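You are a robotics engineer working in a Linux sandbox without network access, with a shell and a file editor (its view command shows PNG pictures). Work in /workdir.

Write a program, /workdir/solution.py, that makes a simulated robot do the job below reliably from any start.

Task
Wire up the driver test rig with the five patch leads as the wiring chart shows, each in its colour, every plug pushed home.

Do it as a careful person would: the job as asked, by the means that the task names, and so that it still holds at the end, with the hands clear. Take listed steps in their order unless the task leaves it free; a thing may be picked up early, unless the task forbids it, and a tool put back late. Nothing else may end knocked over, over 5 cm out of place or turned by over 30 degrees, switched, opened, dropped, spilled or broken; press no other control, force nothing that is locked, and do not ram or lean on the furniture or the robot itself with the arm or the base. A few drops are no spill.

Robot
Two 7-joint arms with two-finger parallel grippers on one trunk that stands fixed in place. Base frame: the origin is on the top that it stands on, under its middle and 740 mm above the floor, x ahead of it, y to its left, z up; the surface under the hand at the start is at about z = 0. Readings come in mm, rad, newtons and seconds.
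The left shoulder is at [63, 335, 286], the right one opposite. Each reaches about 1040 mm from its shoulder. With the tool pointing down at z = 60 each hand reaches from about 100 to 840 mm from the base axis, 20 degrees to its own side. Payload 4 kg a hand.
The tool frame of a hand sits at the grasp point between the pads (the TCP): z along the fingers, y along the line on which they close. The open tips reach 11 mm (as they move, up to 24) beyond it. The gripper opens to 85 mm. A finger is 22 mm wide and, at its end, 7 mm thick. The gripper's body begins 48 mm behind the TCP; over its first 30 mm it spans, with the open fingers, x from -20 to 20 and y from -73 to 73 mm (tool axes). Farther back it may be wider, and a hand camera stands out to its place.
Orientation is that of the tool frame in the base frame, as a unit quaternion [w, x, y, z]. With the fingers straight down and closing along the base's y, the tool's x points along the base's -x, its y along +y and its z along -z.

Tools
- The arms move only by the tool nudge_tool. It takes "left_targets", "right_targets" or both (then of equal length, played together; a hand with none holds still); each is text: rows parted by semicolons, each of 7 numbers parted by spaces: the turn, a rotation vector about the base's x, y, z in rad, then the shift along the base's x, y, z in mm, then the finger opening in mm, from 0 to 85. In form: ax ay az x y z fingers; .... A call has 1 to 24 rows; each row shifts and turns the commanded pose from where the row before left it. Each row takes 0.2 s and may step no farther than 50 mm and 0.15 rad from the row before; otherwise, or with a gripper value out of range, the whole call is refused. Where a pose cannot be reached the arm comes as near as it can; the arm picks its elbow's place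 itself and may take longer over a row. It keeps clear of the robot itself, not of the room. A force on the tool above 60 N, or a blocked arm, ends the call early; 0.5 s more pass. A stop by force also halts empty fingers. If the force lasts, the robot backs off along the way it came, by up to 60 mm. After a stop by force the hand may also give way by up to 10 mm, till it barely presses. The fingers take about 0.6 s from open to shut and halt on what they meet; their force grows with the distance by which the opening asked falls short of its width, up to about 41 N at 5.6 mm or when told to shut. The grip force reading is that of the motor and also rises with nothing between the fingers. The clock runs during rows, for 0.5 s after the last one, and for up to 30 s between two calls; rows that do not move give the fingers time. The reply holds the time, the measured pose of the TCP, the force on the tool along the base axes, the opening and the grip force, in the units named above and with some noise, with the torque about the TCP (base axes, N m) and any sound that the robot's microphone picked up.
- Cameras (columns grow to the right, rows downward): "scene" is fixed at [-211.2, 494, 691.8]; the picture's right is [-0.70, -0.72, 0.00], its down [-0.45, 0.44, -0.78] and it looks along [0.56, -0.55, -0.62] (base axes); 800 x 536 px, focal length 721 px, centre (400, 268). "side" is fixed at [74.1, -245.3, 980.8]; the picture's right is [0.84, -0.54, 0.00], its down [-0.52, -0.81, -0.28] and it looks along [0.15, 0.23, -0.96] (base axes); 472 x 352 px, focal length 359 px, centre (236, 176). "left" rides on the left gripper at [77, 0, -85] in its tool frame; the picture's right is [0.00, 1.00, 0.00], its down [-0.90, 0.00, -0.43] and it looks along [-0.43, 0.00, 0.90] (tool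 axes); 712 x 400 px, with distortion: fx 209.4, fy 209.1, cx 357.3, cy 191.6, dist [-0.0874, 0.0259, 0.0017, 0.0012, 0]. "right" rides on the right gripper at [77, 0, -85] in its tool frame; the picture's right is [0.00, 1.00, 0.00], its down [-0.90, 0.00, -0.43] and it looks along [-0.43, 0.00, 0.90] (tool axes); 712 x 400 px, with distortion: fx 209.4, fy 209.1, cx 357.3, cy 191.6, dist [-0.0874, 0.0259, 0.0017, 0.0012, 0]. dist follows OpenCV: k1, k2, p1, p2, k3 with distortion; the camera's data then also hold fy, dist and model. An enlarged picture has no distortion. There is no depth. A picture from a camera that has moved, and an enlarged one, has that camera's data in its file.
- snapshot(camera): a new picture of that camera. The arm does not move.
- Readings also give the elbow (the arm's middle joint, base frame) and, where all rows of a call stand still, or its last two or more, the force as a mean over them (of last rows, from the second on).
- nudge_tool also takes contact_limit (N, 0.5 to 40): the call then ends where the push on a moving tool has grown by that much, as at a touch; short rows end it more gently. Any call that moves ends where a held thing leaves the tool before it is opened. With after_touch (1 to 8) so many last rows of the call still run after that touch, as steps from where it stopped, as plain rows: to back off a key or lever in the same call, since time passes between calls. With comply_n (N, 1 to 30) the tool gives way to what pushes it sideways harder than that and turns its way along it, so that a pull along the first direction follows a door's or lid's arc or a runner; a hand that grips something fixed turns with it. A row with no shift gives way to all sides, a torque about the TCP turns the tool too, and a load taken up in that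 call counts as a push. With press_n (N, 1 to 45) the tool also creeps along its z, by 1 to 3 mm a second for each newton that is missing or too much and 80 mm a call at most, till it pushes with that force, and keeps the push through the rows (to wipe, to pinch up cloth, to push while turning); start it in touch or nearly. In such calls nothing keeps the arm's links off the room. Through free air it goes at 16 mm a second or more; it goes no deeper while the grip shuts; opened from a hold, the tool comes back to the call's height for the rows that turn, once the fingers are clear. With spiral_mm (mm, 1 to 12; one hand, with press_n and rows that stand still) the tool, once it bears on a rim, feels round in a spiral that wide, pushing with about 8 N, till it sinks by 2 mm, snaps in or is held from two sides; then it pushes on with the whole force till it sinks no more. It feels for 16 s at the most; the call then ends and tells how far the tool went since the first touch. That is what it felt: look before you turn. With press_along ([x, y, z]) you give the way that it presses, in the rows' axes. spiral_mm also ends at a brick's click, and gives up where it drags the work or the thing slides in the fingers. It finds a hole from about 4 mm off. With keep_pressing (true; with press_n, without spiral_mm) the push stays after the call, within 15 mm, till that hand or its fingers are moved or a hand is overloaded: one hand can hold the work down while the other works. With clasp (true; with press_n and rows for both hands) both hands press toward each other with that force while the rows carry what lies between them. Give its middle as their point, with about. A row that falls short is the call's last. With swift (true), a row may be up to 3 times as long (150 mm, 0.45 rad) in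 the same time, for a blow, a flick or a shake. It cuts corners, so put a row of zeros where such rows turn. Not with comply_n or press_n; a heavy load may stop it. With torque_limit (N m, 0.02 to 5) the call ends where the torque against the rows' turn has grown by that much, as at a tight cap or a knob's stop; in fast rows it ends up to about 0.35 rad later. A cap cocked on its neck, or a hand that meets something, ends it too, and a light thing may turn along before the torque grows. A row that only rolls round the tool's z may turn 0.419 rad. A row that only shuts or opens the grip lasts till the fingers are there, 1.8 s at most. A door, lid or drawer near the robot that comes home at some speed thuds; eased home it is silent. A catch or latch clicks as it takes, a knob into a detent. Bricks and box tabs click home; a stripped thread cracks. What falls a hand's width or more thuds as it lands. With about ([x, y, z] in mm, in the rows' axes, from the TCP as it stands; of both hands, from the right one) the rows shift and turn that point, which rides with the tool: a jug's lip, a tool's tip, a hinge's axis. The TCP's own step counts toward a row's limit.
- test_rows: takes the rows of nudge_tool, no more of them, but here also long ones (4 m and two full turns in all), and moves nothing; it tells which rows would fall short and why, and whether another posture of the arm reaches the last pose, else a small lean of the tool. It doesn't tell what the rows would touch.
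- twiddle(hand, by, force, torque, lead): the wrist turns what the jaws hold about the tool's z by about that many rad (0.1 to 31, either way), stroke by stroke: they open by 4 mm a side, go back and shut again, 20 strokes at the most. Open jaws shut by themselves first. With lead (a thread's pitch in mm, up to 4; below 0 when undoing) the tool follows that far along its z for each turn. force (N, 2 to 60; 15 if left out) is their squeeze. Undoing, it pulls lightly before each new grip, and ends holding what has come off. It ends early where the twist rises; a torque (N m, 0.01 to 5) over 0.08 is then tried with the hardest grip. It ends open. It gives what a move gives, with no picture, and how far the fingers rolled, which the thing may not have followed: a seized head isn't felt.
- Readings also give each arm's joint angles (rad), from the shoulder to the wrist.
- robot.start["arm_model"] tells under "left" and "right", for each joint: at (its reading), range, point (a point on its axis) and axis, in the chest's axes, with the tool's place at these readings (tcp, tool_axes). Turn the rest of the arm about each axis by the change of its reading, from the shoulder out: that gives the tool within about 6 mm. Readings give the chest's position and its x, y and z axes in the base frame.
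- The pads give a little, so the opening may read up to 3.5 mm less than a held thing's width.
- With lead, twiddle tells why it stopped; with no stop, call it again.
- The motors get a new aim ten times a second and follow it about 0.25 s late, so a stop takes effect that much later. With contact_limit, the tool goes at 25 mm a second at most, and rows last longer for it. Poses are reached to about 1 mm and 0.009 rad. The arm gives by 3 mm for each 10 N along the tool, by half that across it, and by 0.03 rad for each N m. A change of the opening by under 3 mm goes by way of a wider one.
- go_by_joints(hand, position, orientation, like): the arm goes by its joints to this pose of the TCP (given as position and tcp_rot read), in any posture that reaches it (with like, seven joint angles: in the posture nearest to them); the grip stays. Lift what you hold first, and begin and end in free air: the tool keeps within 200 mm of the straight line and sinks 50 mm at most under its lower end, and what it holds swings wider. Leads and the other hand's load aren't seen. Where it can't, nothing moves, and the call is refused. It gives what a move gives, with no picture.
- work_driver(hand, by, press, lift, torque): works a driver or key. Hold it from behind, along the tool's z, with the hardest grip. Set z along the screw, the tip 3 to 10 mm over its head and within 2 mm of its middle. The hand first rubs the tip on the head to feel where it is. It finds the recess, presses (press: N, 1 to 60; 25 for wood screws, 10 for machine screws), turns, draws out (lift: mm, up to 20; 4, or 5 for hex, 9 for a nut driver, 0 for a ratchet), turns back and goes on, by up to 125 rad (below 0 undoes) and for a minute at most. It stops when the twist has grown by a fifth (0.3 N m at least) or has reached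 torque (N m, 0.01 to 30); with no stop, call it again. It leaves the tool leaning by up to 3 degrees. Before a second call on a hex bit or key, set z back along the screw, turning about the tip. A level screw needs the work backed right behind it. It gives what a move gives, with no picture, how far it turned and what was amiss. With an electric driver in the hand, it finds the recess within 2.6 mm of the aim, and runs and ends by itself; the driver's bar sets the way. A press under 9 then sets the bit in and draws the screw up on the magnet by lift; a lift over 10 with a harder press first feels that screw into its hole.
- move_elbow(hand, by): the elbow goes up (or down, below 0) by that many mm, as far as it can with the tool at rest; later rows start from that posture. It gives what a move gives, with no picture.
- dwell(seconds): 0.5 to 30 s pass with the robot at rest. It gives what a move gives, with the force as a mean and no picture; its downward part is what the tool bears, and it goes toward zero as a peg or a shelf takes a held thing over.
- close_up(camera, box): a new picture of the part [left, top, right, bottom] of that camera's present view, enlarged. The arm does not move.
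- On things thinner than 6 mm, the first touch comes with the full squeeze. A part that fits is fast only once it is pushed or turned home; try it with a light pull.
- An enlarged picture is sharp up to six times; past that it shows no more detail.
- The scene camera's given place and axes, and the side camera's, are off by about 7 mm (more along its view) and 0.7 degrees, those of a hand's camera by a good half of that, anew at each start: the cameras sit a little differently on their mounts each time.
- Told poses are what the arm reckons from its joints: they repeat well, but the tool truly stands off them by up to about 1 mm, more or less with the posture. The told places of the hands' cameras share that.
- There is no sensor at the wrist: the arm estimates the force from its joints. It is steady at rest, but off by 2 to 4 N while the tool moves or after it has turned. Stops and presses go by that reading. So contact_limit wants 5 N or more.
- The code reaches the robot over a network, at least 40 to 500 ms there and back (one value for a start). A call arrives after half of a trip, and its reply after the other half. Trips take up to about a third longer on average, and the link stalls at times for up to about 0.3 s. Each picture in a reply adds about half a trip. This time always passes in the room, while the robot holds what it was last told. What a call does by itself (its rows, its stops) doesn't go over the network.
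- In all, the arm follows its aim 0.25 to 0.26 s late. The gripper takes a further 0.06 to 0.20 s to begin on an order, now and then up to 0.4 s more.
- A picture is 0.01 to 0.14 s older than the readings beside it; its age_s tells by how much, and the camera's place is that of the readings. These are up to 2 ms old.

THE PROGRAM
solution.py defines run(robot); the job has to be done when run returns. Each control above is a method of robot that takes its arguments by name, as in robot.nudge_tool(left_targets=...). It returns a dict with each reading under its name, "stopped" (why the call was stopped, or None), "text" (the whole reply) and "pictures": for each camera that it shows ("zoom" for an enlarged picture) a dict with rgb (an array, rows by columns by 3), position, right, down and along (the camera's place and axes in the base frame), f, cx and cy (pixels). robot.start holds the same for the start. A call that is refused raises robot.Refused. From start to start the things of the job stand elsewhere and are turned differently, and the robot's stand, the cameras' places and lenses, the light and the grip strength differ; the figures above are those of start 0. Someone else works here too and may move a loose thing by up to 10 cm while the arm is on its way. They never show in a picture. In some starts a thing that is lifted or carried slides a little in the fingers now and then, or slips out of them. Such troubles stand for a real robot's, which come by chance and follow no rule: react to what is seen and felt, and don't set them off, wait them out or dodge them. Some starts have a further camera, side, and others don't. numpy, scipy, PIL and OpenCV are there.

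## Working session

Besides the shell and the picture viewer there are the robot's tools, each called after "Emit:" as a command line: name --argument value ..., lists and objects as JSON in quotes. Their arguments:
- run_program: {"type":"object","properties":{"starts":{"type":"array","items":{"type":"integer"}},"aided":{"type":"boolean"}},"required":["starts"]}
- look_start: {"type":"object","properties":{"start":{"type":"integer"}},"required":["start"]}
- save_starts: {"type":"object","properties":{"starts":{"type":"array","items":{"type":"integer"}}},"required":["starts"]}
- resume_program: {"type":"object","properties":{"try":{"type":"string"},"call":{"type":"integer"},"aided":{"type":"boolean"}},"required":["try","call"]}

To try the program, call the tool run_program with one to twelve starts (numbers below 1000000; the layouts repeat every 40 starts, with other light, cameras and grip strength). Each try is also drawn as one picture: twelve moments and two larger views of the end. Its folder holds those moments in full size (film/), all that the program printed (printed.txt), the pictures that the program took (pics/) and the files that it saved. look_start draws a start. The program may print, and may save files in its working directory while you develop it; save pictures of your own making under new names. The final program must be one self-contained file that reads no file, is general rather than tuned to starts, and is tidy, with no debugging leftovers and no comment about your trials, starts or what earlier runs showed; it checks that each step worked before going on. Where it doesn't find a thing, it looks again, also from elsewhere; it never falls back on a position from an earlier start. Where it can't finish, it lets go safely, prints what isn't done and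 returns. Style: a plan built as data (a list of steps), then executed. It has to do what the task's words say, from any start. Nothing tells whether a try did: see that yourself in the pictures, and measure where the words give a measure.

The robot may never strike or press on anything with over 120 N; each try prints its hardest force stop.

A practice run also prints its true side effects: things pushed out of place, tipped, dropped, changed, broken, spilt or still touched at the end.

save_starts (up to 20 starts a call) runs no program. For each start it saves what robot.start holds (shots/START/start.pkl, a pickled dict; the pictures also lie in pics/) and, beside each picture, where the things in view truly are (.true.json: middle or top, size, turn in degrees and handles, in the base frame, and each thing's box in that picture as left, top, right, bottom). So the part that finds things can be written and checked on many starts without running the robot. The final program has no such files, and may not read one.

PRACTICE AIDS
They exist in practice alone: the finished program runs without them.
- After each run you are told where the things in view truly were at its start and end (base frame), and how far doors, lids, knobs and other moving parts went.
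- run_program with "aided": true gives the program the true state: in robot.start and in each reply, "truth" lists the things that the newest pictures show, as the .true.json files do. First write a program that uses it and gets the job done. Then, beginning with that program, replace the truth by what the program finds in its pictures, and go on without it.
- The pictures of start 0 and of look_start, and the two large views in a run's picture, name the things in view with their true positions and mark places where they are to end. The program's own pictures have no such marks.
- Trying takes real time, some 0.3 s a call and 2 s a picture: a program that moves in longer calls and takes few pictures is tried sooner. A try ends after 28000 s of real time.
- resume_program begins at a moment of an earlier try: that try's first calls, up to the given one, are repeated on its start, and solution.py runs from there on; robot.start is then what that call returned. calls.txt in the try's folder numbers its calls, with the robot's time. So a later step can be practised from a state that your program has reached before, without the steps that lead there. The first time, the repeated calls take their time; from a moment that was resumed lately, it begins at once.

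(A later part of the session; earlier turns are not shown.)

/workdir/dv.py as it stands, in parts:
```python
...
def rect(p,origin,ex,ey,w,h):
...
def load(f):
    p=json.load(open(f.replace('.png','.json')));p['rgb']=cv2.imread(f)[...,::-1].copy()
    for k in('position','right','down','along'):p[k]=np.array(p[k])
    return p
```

View /workdir/tmp/a.png

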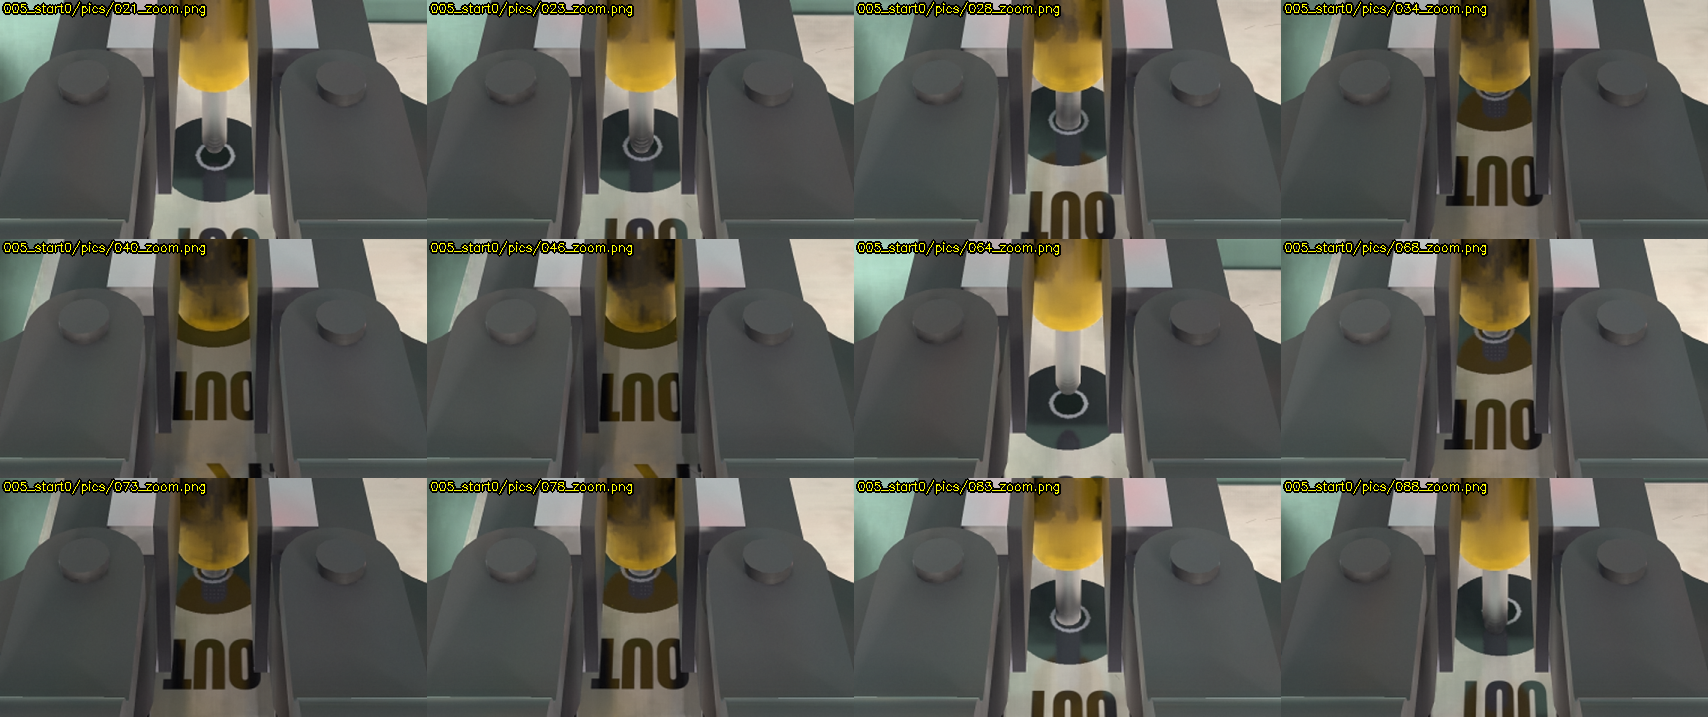

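```bash
cd /workdir; cat > kin.py <<'E'
import numpy as np
from scipy.spatial.transform import Rotation as Rot
def fk(m,q,chest=np.array([0,0,285.8])):
    R=np.eye(3);t=np.zeros(3);pts=[];axs=[]
    for a,p,ax,qq in zip(m['at'],m['point'],m['axis'],q):
        p=np.array(p);ax=np.array(ax);ax=ax/np.linalg.norm(ax)
        pts.append(R@p+t+chest);axs.append(R@ax)
        J=Rot.from_rotvec(ax*(qq-a)).as_matrix()
        t=R@(p-J@p)+t;R=R@J
    return R@np.array(m['tcp'])+t+chest,R@np.array(m['tool_axes']).T,np.array(pts),np.array(axs)
def ik(m,p,Rt,q0,fix=None):
    q=np.array(q0,float)
    for it in range(200):
        P,R,pts,axs=fk(m,q)
        e=np.r_[(p-P)/300,Rot.from_matrix(Rt@R.T).as_rotvec()]
        if np.linalg.norm(e)<1e-4:break
        J=np.vstack([np.cross(axs,P-pts).T/300,axs.T])
        if fix is not None:J[:,fix]=0
        d=J.T@np.linalg.solve(J@J.T+1e-3*np.eye(6),e);q+=d*min(1,.3/abs(d).max())
    return q,np.linalg.norm(e),pts
E
python3 -c "
from kin import *;import pickle
np.set_printoptions(precision=2,suppress=True,linewidth=200)
d=pickle.load(open('shots/0/start.pkl','rb'))
for h in('left','right'):
    m=d['arm_model'][h];P,R,pts,axs=fk(m,np.zeros(7));print(h,P,R,pts,axs,sep='\n')
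for s in range(40):
    d=pickle.load(open(f'shots/{s}/start.pkl','rb'));print(s,d['left_elbow'],d['right_elbow'],d['left_joint angles'],d['right_joint angles'],d['pictures']['left']['f'],d['pictures']['right']['f'],d['pictures']['left']['rgb'].shape,d['pictures']['left']['dist'][:2])
"
python3 -c "
from dv import *
import pickle
o=[]
for s,c in ((6,'scene'),(14,'side'),(13,'side'),(2,'scene')):
    p=pickle.load(open(f'shots/{s}/start.pkl','rb'))['pictures'][c]
    im=rect(p,[850,750,0],[0,-1.6,0],[-1.6,0,0],950,650)
    for k in range(-700,800,100):
        cv2.line(im,(int((750-k)/1.6),0),(int((750-k)/1.6),650),(0,255,255) if k==0 else (90,90,90),1);cv2.line(im,(0,int((850-k)/1.6)),(950,int((850-k)/1.6)),(0,255,255) if k==0 else (90,90,90),1)
    o.append(im)
cv2.imwrite('tmp/a.png',np.vstack([np.hstack(o[:2]),np.hstack(o[2:])]))
"
```

```text
left
[  59.88  328.6  1330.45]
[[-1.  0. -0.]
 [-0. -1.  0.]
 [-0.  0.  1.]]
[[  60.    330.    157.5 ]
 [  59.99  335.39  285.8 ]
 [  60.01  341.8   496.19]
 [  60.02  335.42  706.57]
 [  59.92  328.97  914.98]
 [  59.92  328.84 1020.95]
 [  59.92  328.66 1188.45]]
[[ 0.  0. -1.]
 [-0.  1.  0.]
 [-0.  0.  1.]
 [ 0.  1. -0.]
 [-0.  0.  1.]
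 [-0.  1. -0.]
 [-0.  0.  1.]]
right
[  59.95 -328.46 1330.53]
[[-1.  0. -0.]
 [-0. -1.  0.]
 [-0.  0.  1.]]
[[  60.   -330.    157.5 ]
 [  59.96 -335.39  285.8 ]
 [  59.98 -341.71  496.24]
 [  59.93 -335.34  706.66]
 [  59.95 -328.95  915.07]
 [  59.91 -328.77 1021.03]
 [  59.89 -328.51 1188.53]]
[[ 0.  0.  1.]
 [-0.  1.  0.]
 [ 0. -0. -1.]
 [-0.  1. -0.]
 [ 0. -0. -1.]
 [-0.  1. -0.]
 [ 0. -0. -1.]]
0 [132.8, 291.9, 698.2] [247.9, -501.9, 621.0] [0.548, 0.199, -0.164, 1.401, 0.033, 1.543, 2.431] [-0.7, 0.665, -1.431, 1.604, 0.665, 1.457, 2.361] 209.4 209.4 (400, 712, 3) [-0.09  0.03]
1 [213.9, 212.9, 660.0] [189.9, -335.9, 686.1] [0.679, 0.476, 0.037, 1.007, -0.017, 1.658, 2.494] [0.005, 0.305, 0.651, 1.508, -0.187, 1.391, -2.482] 209.4 209.4 (400, 712, 3) [-0.09  0.03]
2 [129.0, 309.9, 700.0] [147.2, -450.9, 680.1] [0.358, 0.176, -0.356, 1.424, 0.061, 1.552, 2.429] [-0.871, 0.375, -1.564, 1.538, 0.375, 1.599, 2.461] 209.4 209.4 (400, 712, 3) [-0.09  0.03]
3 [159.1, 342.1, 695.0] [252.1, -435.0, 646.1] [-0.059, 0.25, -0.609, 1.41, 0.141, 1.525, 2.604] [-0.459, 0.559, -1.133, 1.464, 0.506, 1.436, 2.461] 209.4 209.4 (400, 712, 3) [-0.09  0.03]
4 [212.9, 317.1, 677.9] [169.0, -417.9, 683.0] [0.124, 0.382, -0.574, 1.424, 0.208, 1.396, 2.44] [-0.607, 0.353, -1.29, 1.539, 0.339, 1.503, 2.452] 209.4 209.4 (400, 712, 3) [-0.09  0.03]
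5 [308.0, 182.9, 592.0] [123.0, -329.9, 702.0] [0.555, 0.757, -0.206, 0.824, 0.141, 1.569, 2.435] [0.108, 0.14, 0.62, 1.564, -0.082, 1.464, -2.625] 209.4 209.4 (400, 712, 3) [-0.09  0.03]
6 [218.0, 229.0, 662.1] [141.9, -487.9, 666.8] [0.6, 0.464, -0.087, 1.061, 0.04, 1.618, 2.466] [1.993, -0.45, 1.26, 1.644, 0.428, 1.637, 2.405] 209.4 209.4 (400, 712, 3) [-0.09  0.03]
7 [224.1, 318.8, 673.0] [232.0, -483.9, 638.1] [0.105, 0.412, -0.632, 1.431, 0.243, 1.377, 2.398] [-0.684, 0.595, -1.424, 1.461, 0.588, 1.58, 2.436] 209.4 209.4 (400, 712, 3) [-0.09  0.03]
8 [212.0, 240.2, 667.9] [145.0, -505.0, 659.0] [0.567, 0.435, -0.094, 1.063, 0.04, 1.646, 2.492] [1.976, -0.494, 1.189, 1.644, 0.457, 1.682, 2.365] 209.4 209.4 (400, 712, 3) [-0.09  0.03]
9 [201.9, 384.8, 677.9] [209.2, -330.0, 678.9] [-0.323, 0.38, -0.726, 1.496, 0.255, 1.363, 2.721] [0.045, 0.372, -0.656, 1.421, 0.227, 1.426, 2.44] 209.4 209.4 (400, 712, 3) [-0.09  0.03]
10 [208.0, 302.0, 679.0] [239.9, -463.9, 642.0] [0.23, 0.372, -0.438, 1.395, 0.157, 1.41, 2.473] [-0.599, 0.574, -1.246, 1.555, 0.55, 1.408, 2.454] 209.4 209.4 (400, 712, 3) [-0.09  0.03]
11 [300.9, 247.1, 620.2] [144.0, -500.9, 661.0] [0.354, 0.658, -0.379, 1.03, 0.229, 1.489, 2.463] [1.977, -0.483, 1.253, 1.747, 0.457, 1.555, 2.374] 209.4 209.4 (400, 712, 3) [-0.09  0.03]
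12 [95.0, 326.0, 704.9] [242.1, -465.0, 641.1] [0.265, 0.087, -0.346, 1.52, 0.03, 1.538, 2.532] [-0.595, 0.581, -1.293, 1.487, 0.559, 1.491, 2.443] 209.4 209.4 (400, 712, 3) [-0.09  0.03]
13 [213.1, 213.1, 660.0] [153.0, -299.0, 695.0] [0.679, 0.475, 0.035, 1.018, -0.016, 1.648, 2.492] [0.41, 0.222, 1.002, 1.503, -0.187, 1.52, -2.546] 209.4 209.4 (400, 712, 3) [-0.09  0.03]
14 [177.0, 481.0, 660.9] [168.2, -245.1, 684.1] [-0.846, 0.483, -1.662, 1.595, 0.482, 1.59, 2.323] [0.707, 0.333, -0.099, 1.44, 0.033, 1.37, 2.335] 209.4 209.4 (400, 712, 3) [-0.09  0.03]
15 [219.0, 255.0, 668.0] [129.9, -258.0, 695.0] [0.473, 0.436, -0.244, 1.126, 0.101, 1.592, 2.449] [0.909, 0.225, 1.487, 1.573, -0.225, 1.55, -2.562] 209.4 209.4 (400, 712, 3) [-0.09  0.03]
16 [292.1, 270.0, 632.0] [140.0, -518.1, 654.0] [0.279, 0.613, -0.454, 0.965, 0.255, 1.609, 2.492] [1.93, -0.52, 1.133, 1.669, 0.469, 1.696, 2.351] 209.4 209.4 (400, 712, 3) [-0.09  0.03]
17 [224.0, 307.1, 673.0] [262.0, -262.9, 649.0] [0.182, 0.412, -0.524, 1.464, 0.209, 1.321, 2.421] [0.361, 0.517, 1.03, 1.417, -0.442, 1.45, -2.48] 209.4 209.4 (400, 712, 3) [-0.09  0.03]
18 [230.0, 182.1, 640.7] [166.9, -286.0, 691.0] [0.738, 0.564, 0.028, 0.824, -0.014, 1.754, 2.423] [0.469, 0.264, 1.068, 1.477, -0.23, 1.536, -2.55] 209.4 209.4 (400, 712, 3) [-0.09  0.03]
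19 [191.8, 352.0, 685.0] [233.1, -526.9, 614.9] [-0.108, 0.333, -0.757, 1.499, 0.23, 1.4, 2.48] [-0.808, 0.686, -1.541, 1.63, 0.684, 1.503, 2.358] 209.4 209.4 (400, 712, 3) [-0.09  0.03]
20 [213.0, 318.1, 676.9] [173.0, -417.1, 682.1] [0.119, 0.382, -0.576, 1.436, 0.208, 1.382, 2.442] [-0.585, 0.36, -1.281, 1.529, 0.344, 1.51, 2.442] 209.4 209.4 (400, 712, 3) [-0.09  0.03]
21 [229.0, 326.0, 671.0] [262.8, -424.0, 641.9] [0.066, 0.424, -0.661, 1.506, 0.265, 1.302, 2.386] [-0.396, 0.574, -1.075, 1.47, 0.506, 1.396, 2.443] 209.4 209.4 (400, 712, 3) [-0.09  0.03]
22 [200.0, 396.1, 676.9] [132.1, -308.1, 699.9] [-0.394, 0.387, -0.824, 1.473, 0.286, 1.401, 2.702] [0.374, 0.185, -0.349, 1.443, 0.063, 1.525, 2.423] 209.4 209.4 (400, 712, 3) [-0.09  0.03]
23 [214.0, 284.9, 675.3] [174.9, -287.0, 687.9] [0.319, 0.398, -0.372, 1.325, 0.143, 1.445, 2.459] [0.421, 0.283, 0.949, 1.569, -0.232, 1.405, -2.597] 209.4 209.4 (400, 712, 3) [-0.09  0.03]
24 [160.0, 339.1, 694.0] [173.9, -385.0, 686.8] [-0.026, 0.248, -0.539, 1.555, 0.127, 1.374, 2.618] [-0.38, 0.316, -1.052, 1.419, 0.274, 1.56, 2.489] 209.4 209.4 (400, 712, 3) [-0.09  0.03]
25 [106.0, 329.0, 703.9] [212.1, -488.1, 645.2] [0.15, 0.117, -0.503, 1.518, 0.056, 1.52, 2.489] [-0.756, 0.562, -1.37, 1.581, 0.552, 1.454, 2.492] 209.4 209.4 (400, 712, 3) [-0.09  0.03]
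26 [119.9, 324.1, 701.9] [243.0, -436.9, 649.2] [0.199, 0.152, -0.494, 1.525, 0.072, 1.482, 2.445] [-0.485, 0.543, -1.161, 1.429, 0.496, 1.487, 2.482] 209.4 209.4 (400, 712, 3) [-0.09  0.03]
27 [226.0, 320.0, 671.9] [162.0, -418.2, 685.0] [0.098, 0.415, -0.635, 1.456, 0.248, 1.351, 2.395] [-0.639, 0.339, -1.309, 1.511, 0.326, 1.541, 2.477] 209.4 209.4 (400, 712, 3) [-0.09  0.03]
28 [205.0, 332.0, 680.8] [244.1, -437.9, 649.1] [0.035, 0.361, -0.611, 1.55, 0.211, 1.297, 2.471] [-0.489, 0.545, -1.178, 1.41, 0.499, 1.51, 2.477] 209.4 209.4 (400, 712, 3) [-0.09  0.03]
29 [199.0, 344.0, 682.9] [164.9, -483.0, 663.1] [-0.051, 0.347, -0.67, 1.602, 0.223, 1.271, 2.484] [2.117, -0.471, 1.328, 1.635, 0.459, 1.621, 2.351] 209.4 209.4 (400, 712, 3) [-0.09  0.03]
30 [306.1, 238.1, 615.1] [143.9, -311.0, 698.1] [0.38, 0.679, -0.387, 0.965, 0.239, 1.536, 2.445] [0.309, 0.192, 0.874, 1.566, -0.147, 1.454, -2.569] 209.4 209.4 (400, 712, 3) [-0.09  0.03]
31 [224.0, 309.0, 673.0] [176.3, -384.8, 687.2] [0.164, 0.41, -0.541, 1.473, 0.215, 1.318, 2.419] [-0.379, 0.321, -1.021, 1.536, 0.276, 1.436, 2.485] 209.4 209.4 (400, 712, 3) [-0.09  0.03]
32 [109.0, 328.0, 703.9] [228.0, -483.2, 639.9] [0.168, 0.122, -0.496, 1.487, 0.058, 1.546, 2.482] [-0.695, 0.585, -1.405, 1.484, 0.576, 1.552, 2.452] 209.4 209.4 (400, 712, 3) [-0.09  0.03]
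33 [213.0, 327.8, 678.0] [212.9, -443.0, 661.1] [0.059, 0.382, -0.635, 1.471, 0.227, 1.361, 2.435] [-0.592, 0.482, -1.164, 1.473, 0.443, 1.475, 2.569] 209.4 209.4 (400, 712, 3) [-0.09  0.03]
34 [217.0, 383.8, 672.9] [213.0, -489.0, 644.0] [-0.281, 0.419, -1.058, 1.506, 0.367, 1.429, 2.351] [-0.756, 0.567, -1.419, 1.52, 0.56, 1.532, 2.482] 209.4 209.4 (400, 712, 3) [-0.09  0.03]
35 [213.1, 240.0, 667.0] [166.0, -501.0, 656.0] [0.562, 0.438, -0.105, 1.065, 0.045, 1.642, 2.487] [2.077, -0.511, 1.279, 1.709, 0.494, 1.593, 2.313] 209.4 209.4 (400, 712, 3) [-0.09  0.03]
36 [203.8, 386.1, 676.9] [159.9, -363.9, 692.8] [-0.314, 0.389, -1.07, 1.466, 0.34, 1.485, 2.388] [-0.262, 0.264, -0.822, 1.529, 0.194, 1.433, 2.573] 209.4 209.4 (400, 712, 3) [-0.09  0.03]
37 [293.9, 290.2, 633.0] [247.0, -263.1, 656.9] [0.194, 0.609, -0.552, 1.077, 0.304, 1.531, 2.468] [0.391, 0.476, 1.098, 1.351, -0.421, 1.557, -2.478] 209.4 209.4 (400, 712, 3) [-0.09  0.03]
38 [160.1, 337.0, 694.1] [195.0, -359.0, 683.1] [-0.003, 0.248, -0.536, 1.457, 0.126, 1.47, 2.609] [-0.155, 0.344, -0.787, 1.607, 0.253, 1.293, 2.473] 209.4 209.4 (400, 712, 3) [-0.09  0.03]
39 [188.9, 345.1, 686.0] [243.1, -460.0, 642.1] [-0.063, 0.323, -0.707, 1.459, 0.208, 1.436, 2.496] [-0.574, 0.576, -1.227, 1.545, 0.546, 1.407, 2.45] 209.4 209.4 (400, 712, 3) [-0.09  0.03]
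```

View /workdir/tmp/a.png

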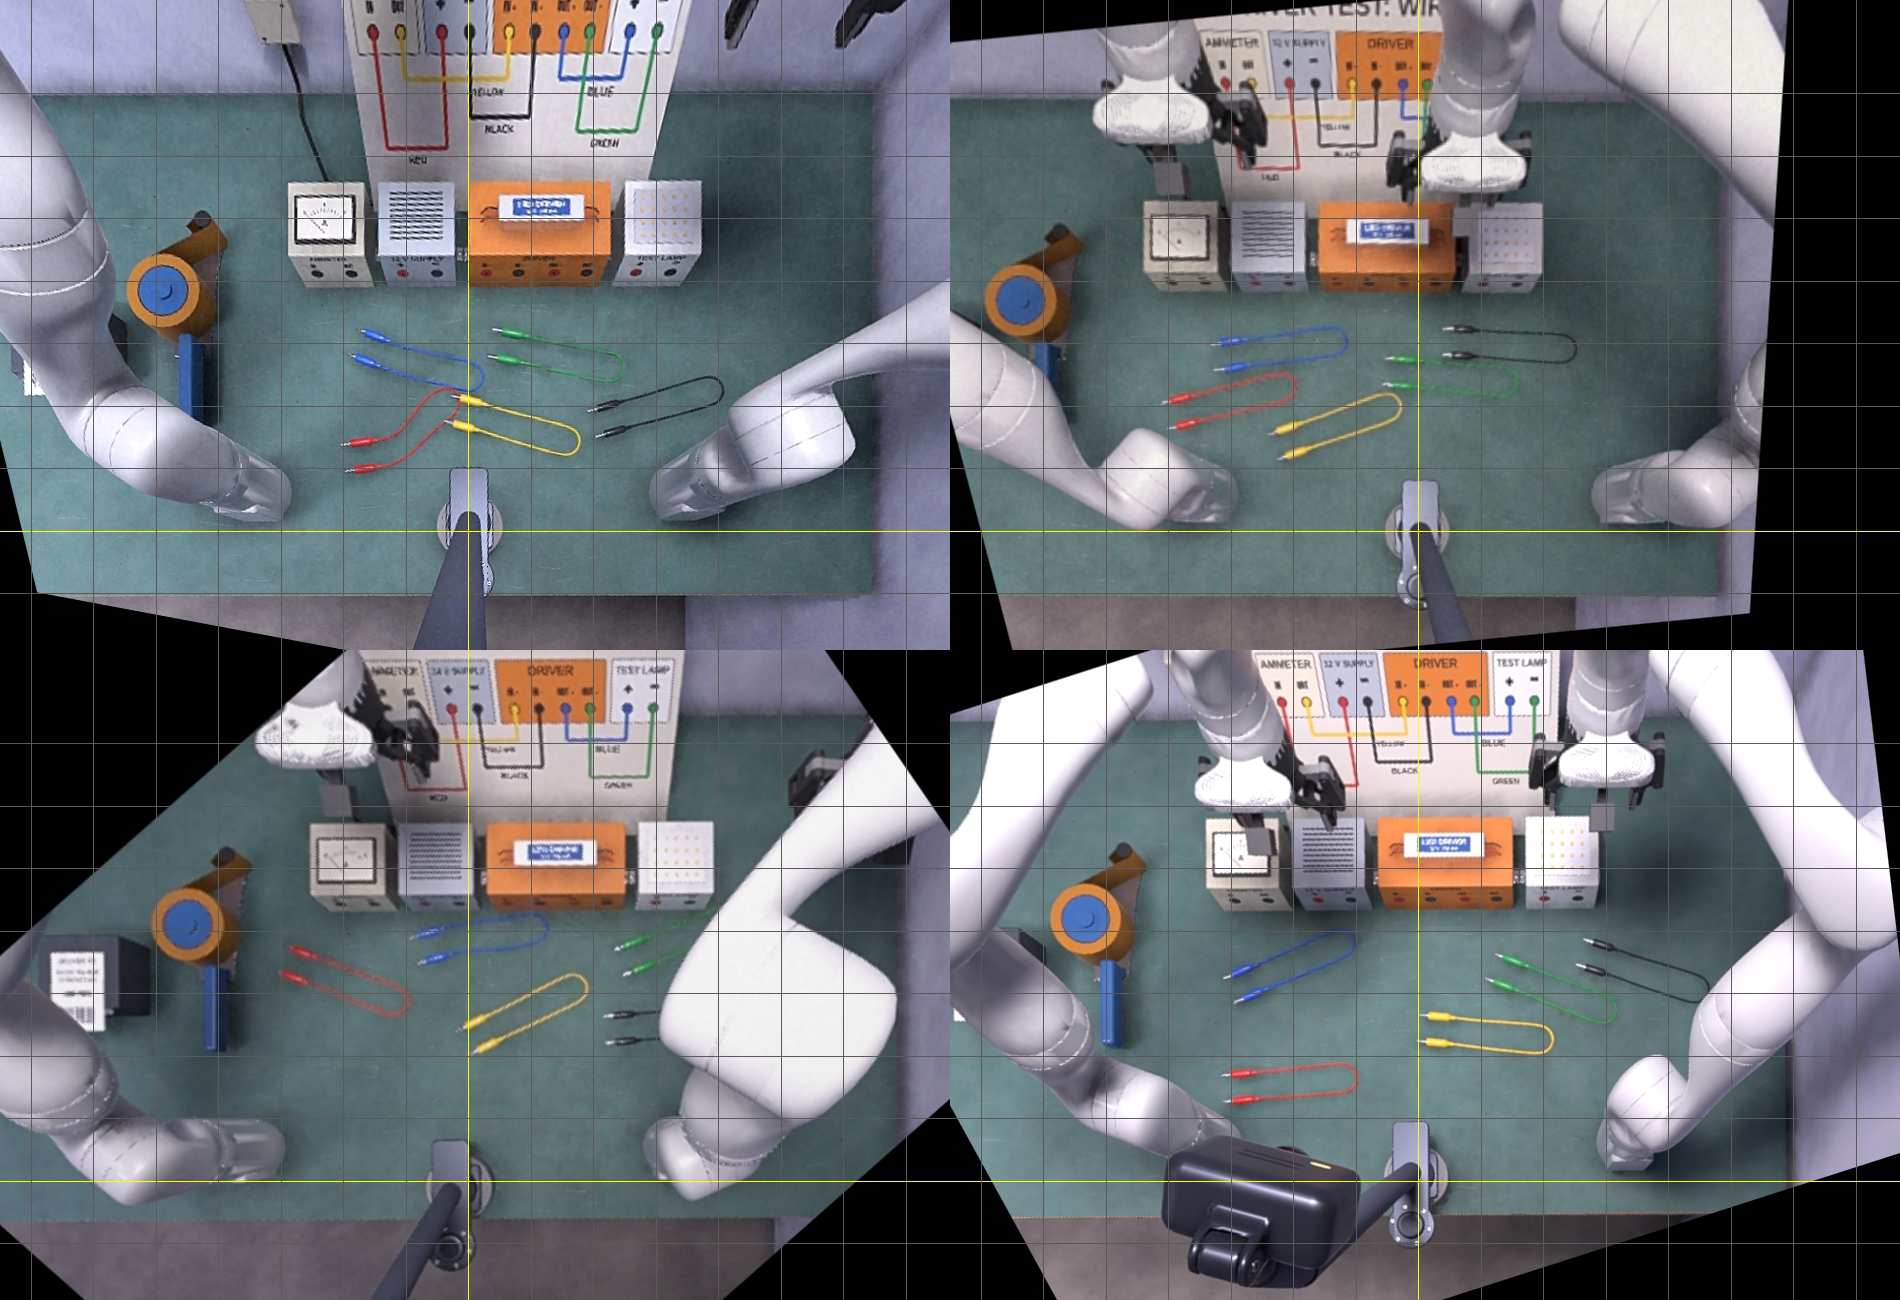

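```bash
cd /workdir; cat > lib1.py <<'E'
import time, math, pickle, os
import numpy as np, cv2
from scipy.spatial.transform import Rotation as Rot
DOWN = np.diag([-1.0, 1.0, -1.0])
SH={'left':np.array([60,330.]),'right':np.array([60,-330.])}
def att(yaw,tilt=0,roll=0): return Rot.from_euler('ZXY',[yaw,roll,-tilt],degrees=True).as_matrix()@DOWN
def qmat(q): return Rot.from_quat([q[1],q[2],q[3],q[0]]).as_matrix()
def az(h,p): return math.degrees(math.atan2(p[1]-SH[h][1],p[0]-SH[h][0]))
class B:
    def __init__(s, robot):
        s.r = robot; s.last = robot.start; s.log=[]
        s.pose={};s.R={};s.g={}
        for h in SH:
            s.pose[h]=np.r_[robot.start[h+'_position'],0,0,0.];s.R[h]=qmat(robot.start[h+'_tcp_rot']);s.g[h]=85
    def call(s, name, tag='', **k):
        r = getattr(s.r,name)(**k)
        if 'left_position' in r: s.last = r
        s.log.append((name,tag,k,r,s.last))
        return r
    def show(s,h,r):
        e=Rot.from_matrix(qmat(r[h+'_tcp_rot'])@s.R[h].T).as_rotvec()
        print(h[0],'t',r['time'],'want',np.round(s.pose[h]),'u %.0f'%(s.pose[h][3]-az(h,s.pose[h])),'err',np.round(r[h+'_position']-s.pose[h][:3],1),'%.3f'%np.linalg.norm(e),'F',r[h+'_force'],'gap',r[h+'_finger_gap'],'q',np.round(r[h+'_joint angles'],2),'el',np.round(r[h+'_elbow']),r['stopped'], r['text'].split('chest axes')[1].split('\n')[1:])
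    def go(s,h,pose,g=None,step=45,**k):
        pose=np.r_[pose,np.zeros(6-len(pose))].astype(float); a=s.pose[h]; g=s.g[h] if g is None else g
        n=max(1,math.ceil(np.linalg.norm((pose-a)[:3])/step),math.ceil(np.linalg.norm((pose-a)[3:])/8))
        rows=[]
        for i in range(1,n+1):
            R=att(*(a+(pose-a)*i/n)[3:]); w=Rot.from_matrix(R@s.R[h].T).as_rotvec(); s.R[h]=R
            rows.append('%.5f %.5f %.5f %.3f %.3f %.3f %.1f'%(*w,*((pose-a)[:3]/n),g))
        s.pose[h]=pose;s.g[h]=g
        for i in range(0,len(rows),24):
            r=s.call('nudge_tool',**{h+'_targets':'; '.join(rows[i:i+24])},**k)
        s.show(h,r); return r
    def joints(s,h,pose,like):
        pose=np.r_[pose,np.zeros(6-len(pose))].astype(float);R=att(*pose[3:]);x,y,z,w=Rot.from_matrix(R).as_quat()
        try: r=s.call('go_by_joints',hand=h,position=pose[:3].tolist(),orientation=[w,x,y,z],like=like)
        except s.r.Refused as e: print('REFUSED',e);return
        s.pose[h]=pose;s.R[h]=R;s.show(h,r)
    def zoom(s,h,box,tag): return s.call('close_up',tag,camera=h,box=box)
    def save(s,name='log.pkl'): pickle.dump(s.log,open(name,'wb'))
E
cat > e4.py <<'E'
def run(robot):
    b=B(robot)
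    T=robot.start['truth'];ch=[t for t in T if t['name']=='wiring chart'][0]['centre'];fx=ch[0]-213;ym=ch[1]+24
    b.zoom('left',[222,200,492,350],'fingers');b.zoom('right',[222,200,492,350],'fingers')
    b.joints('right',[400,ym-370,330,45],[0.0,0.3,0.0,1.5,0,1.3,-2.3])
    b.go('left',[265,ym+20,330,0,-3])
    b.call('snapshot','over',camera='left')
    b.zoom('left',[222,200,492,350],'fingers')
    b.zoom('left',[0,0,400,230],'over2');b.zoom('left',[312,0,712,230],'over2')
    b.go('left',[fx-95,ym+80,140,0,30])
    b.zoom('left',[100,90,380,240],'rig1');b.zoom('left',[330,90,610,240],'rig1')
    b.go('left',[fx-25,ym-90,200,0,56])
    b.zoom('left',[150,0,430,150],'rig2');b.zoom('left',[400,0,680,150],'rig2')
    b.zoom('left',[270,110,490,250],'chart')
    b.go('left',[fx-90,ym,150,0,0])
    for p in ([fx-40,ym+270,70,0],[fx-40,ym+270,70,-30],[250,100,70,-90],[250,100,70,130],[170,110,70,130],[140,30,70,90],[fx-40,ym-215,70,0],[300,0,70,200],[300,150,70,270],[fx-40,ym+215,70,360],[fx-40,ym+140,70,360],[300,150,120,180]):
        b.go('left',p)
    b.go('left',[380,420,330,60])
    b.zoom('right',[222,200,492,350],'fingers')
    b.go('right',[265,ym-80,330,0,-3])
    b.zoom('right',[222,200,492,350],'fingers')
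    b.zoom('right',[0,0,400,230],'over2');b.zoom('right',[312,0,712,230],'over2')
    for p in ([330,ym-280,70,90],[fx-40,ym-265,70,0],[fx-40,ym-140,70,0],[fx-40,ym-40,70,0],[330,150,70,90],[150,150,90,170],[220,300,90,170],[300,0,70,270],[fx-40,ym+80,70,360],[fx-40,ym-140,70,360],[fx-40,ym-265,70,360]):
        b.go('right',p)
    b.save()
E
cat lib1.py e4.py > solution.py
```

```text
(no output)
```

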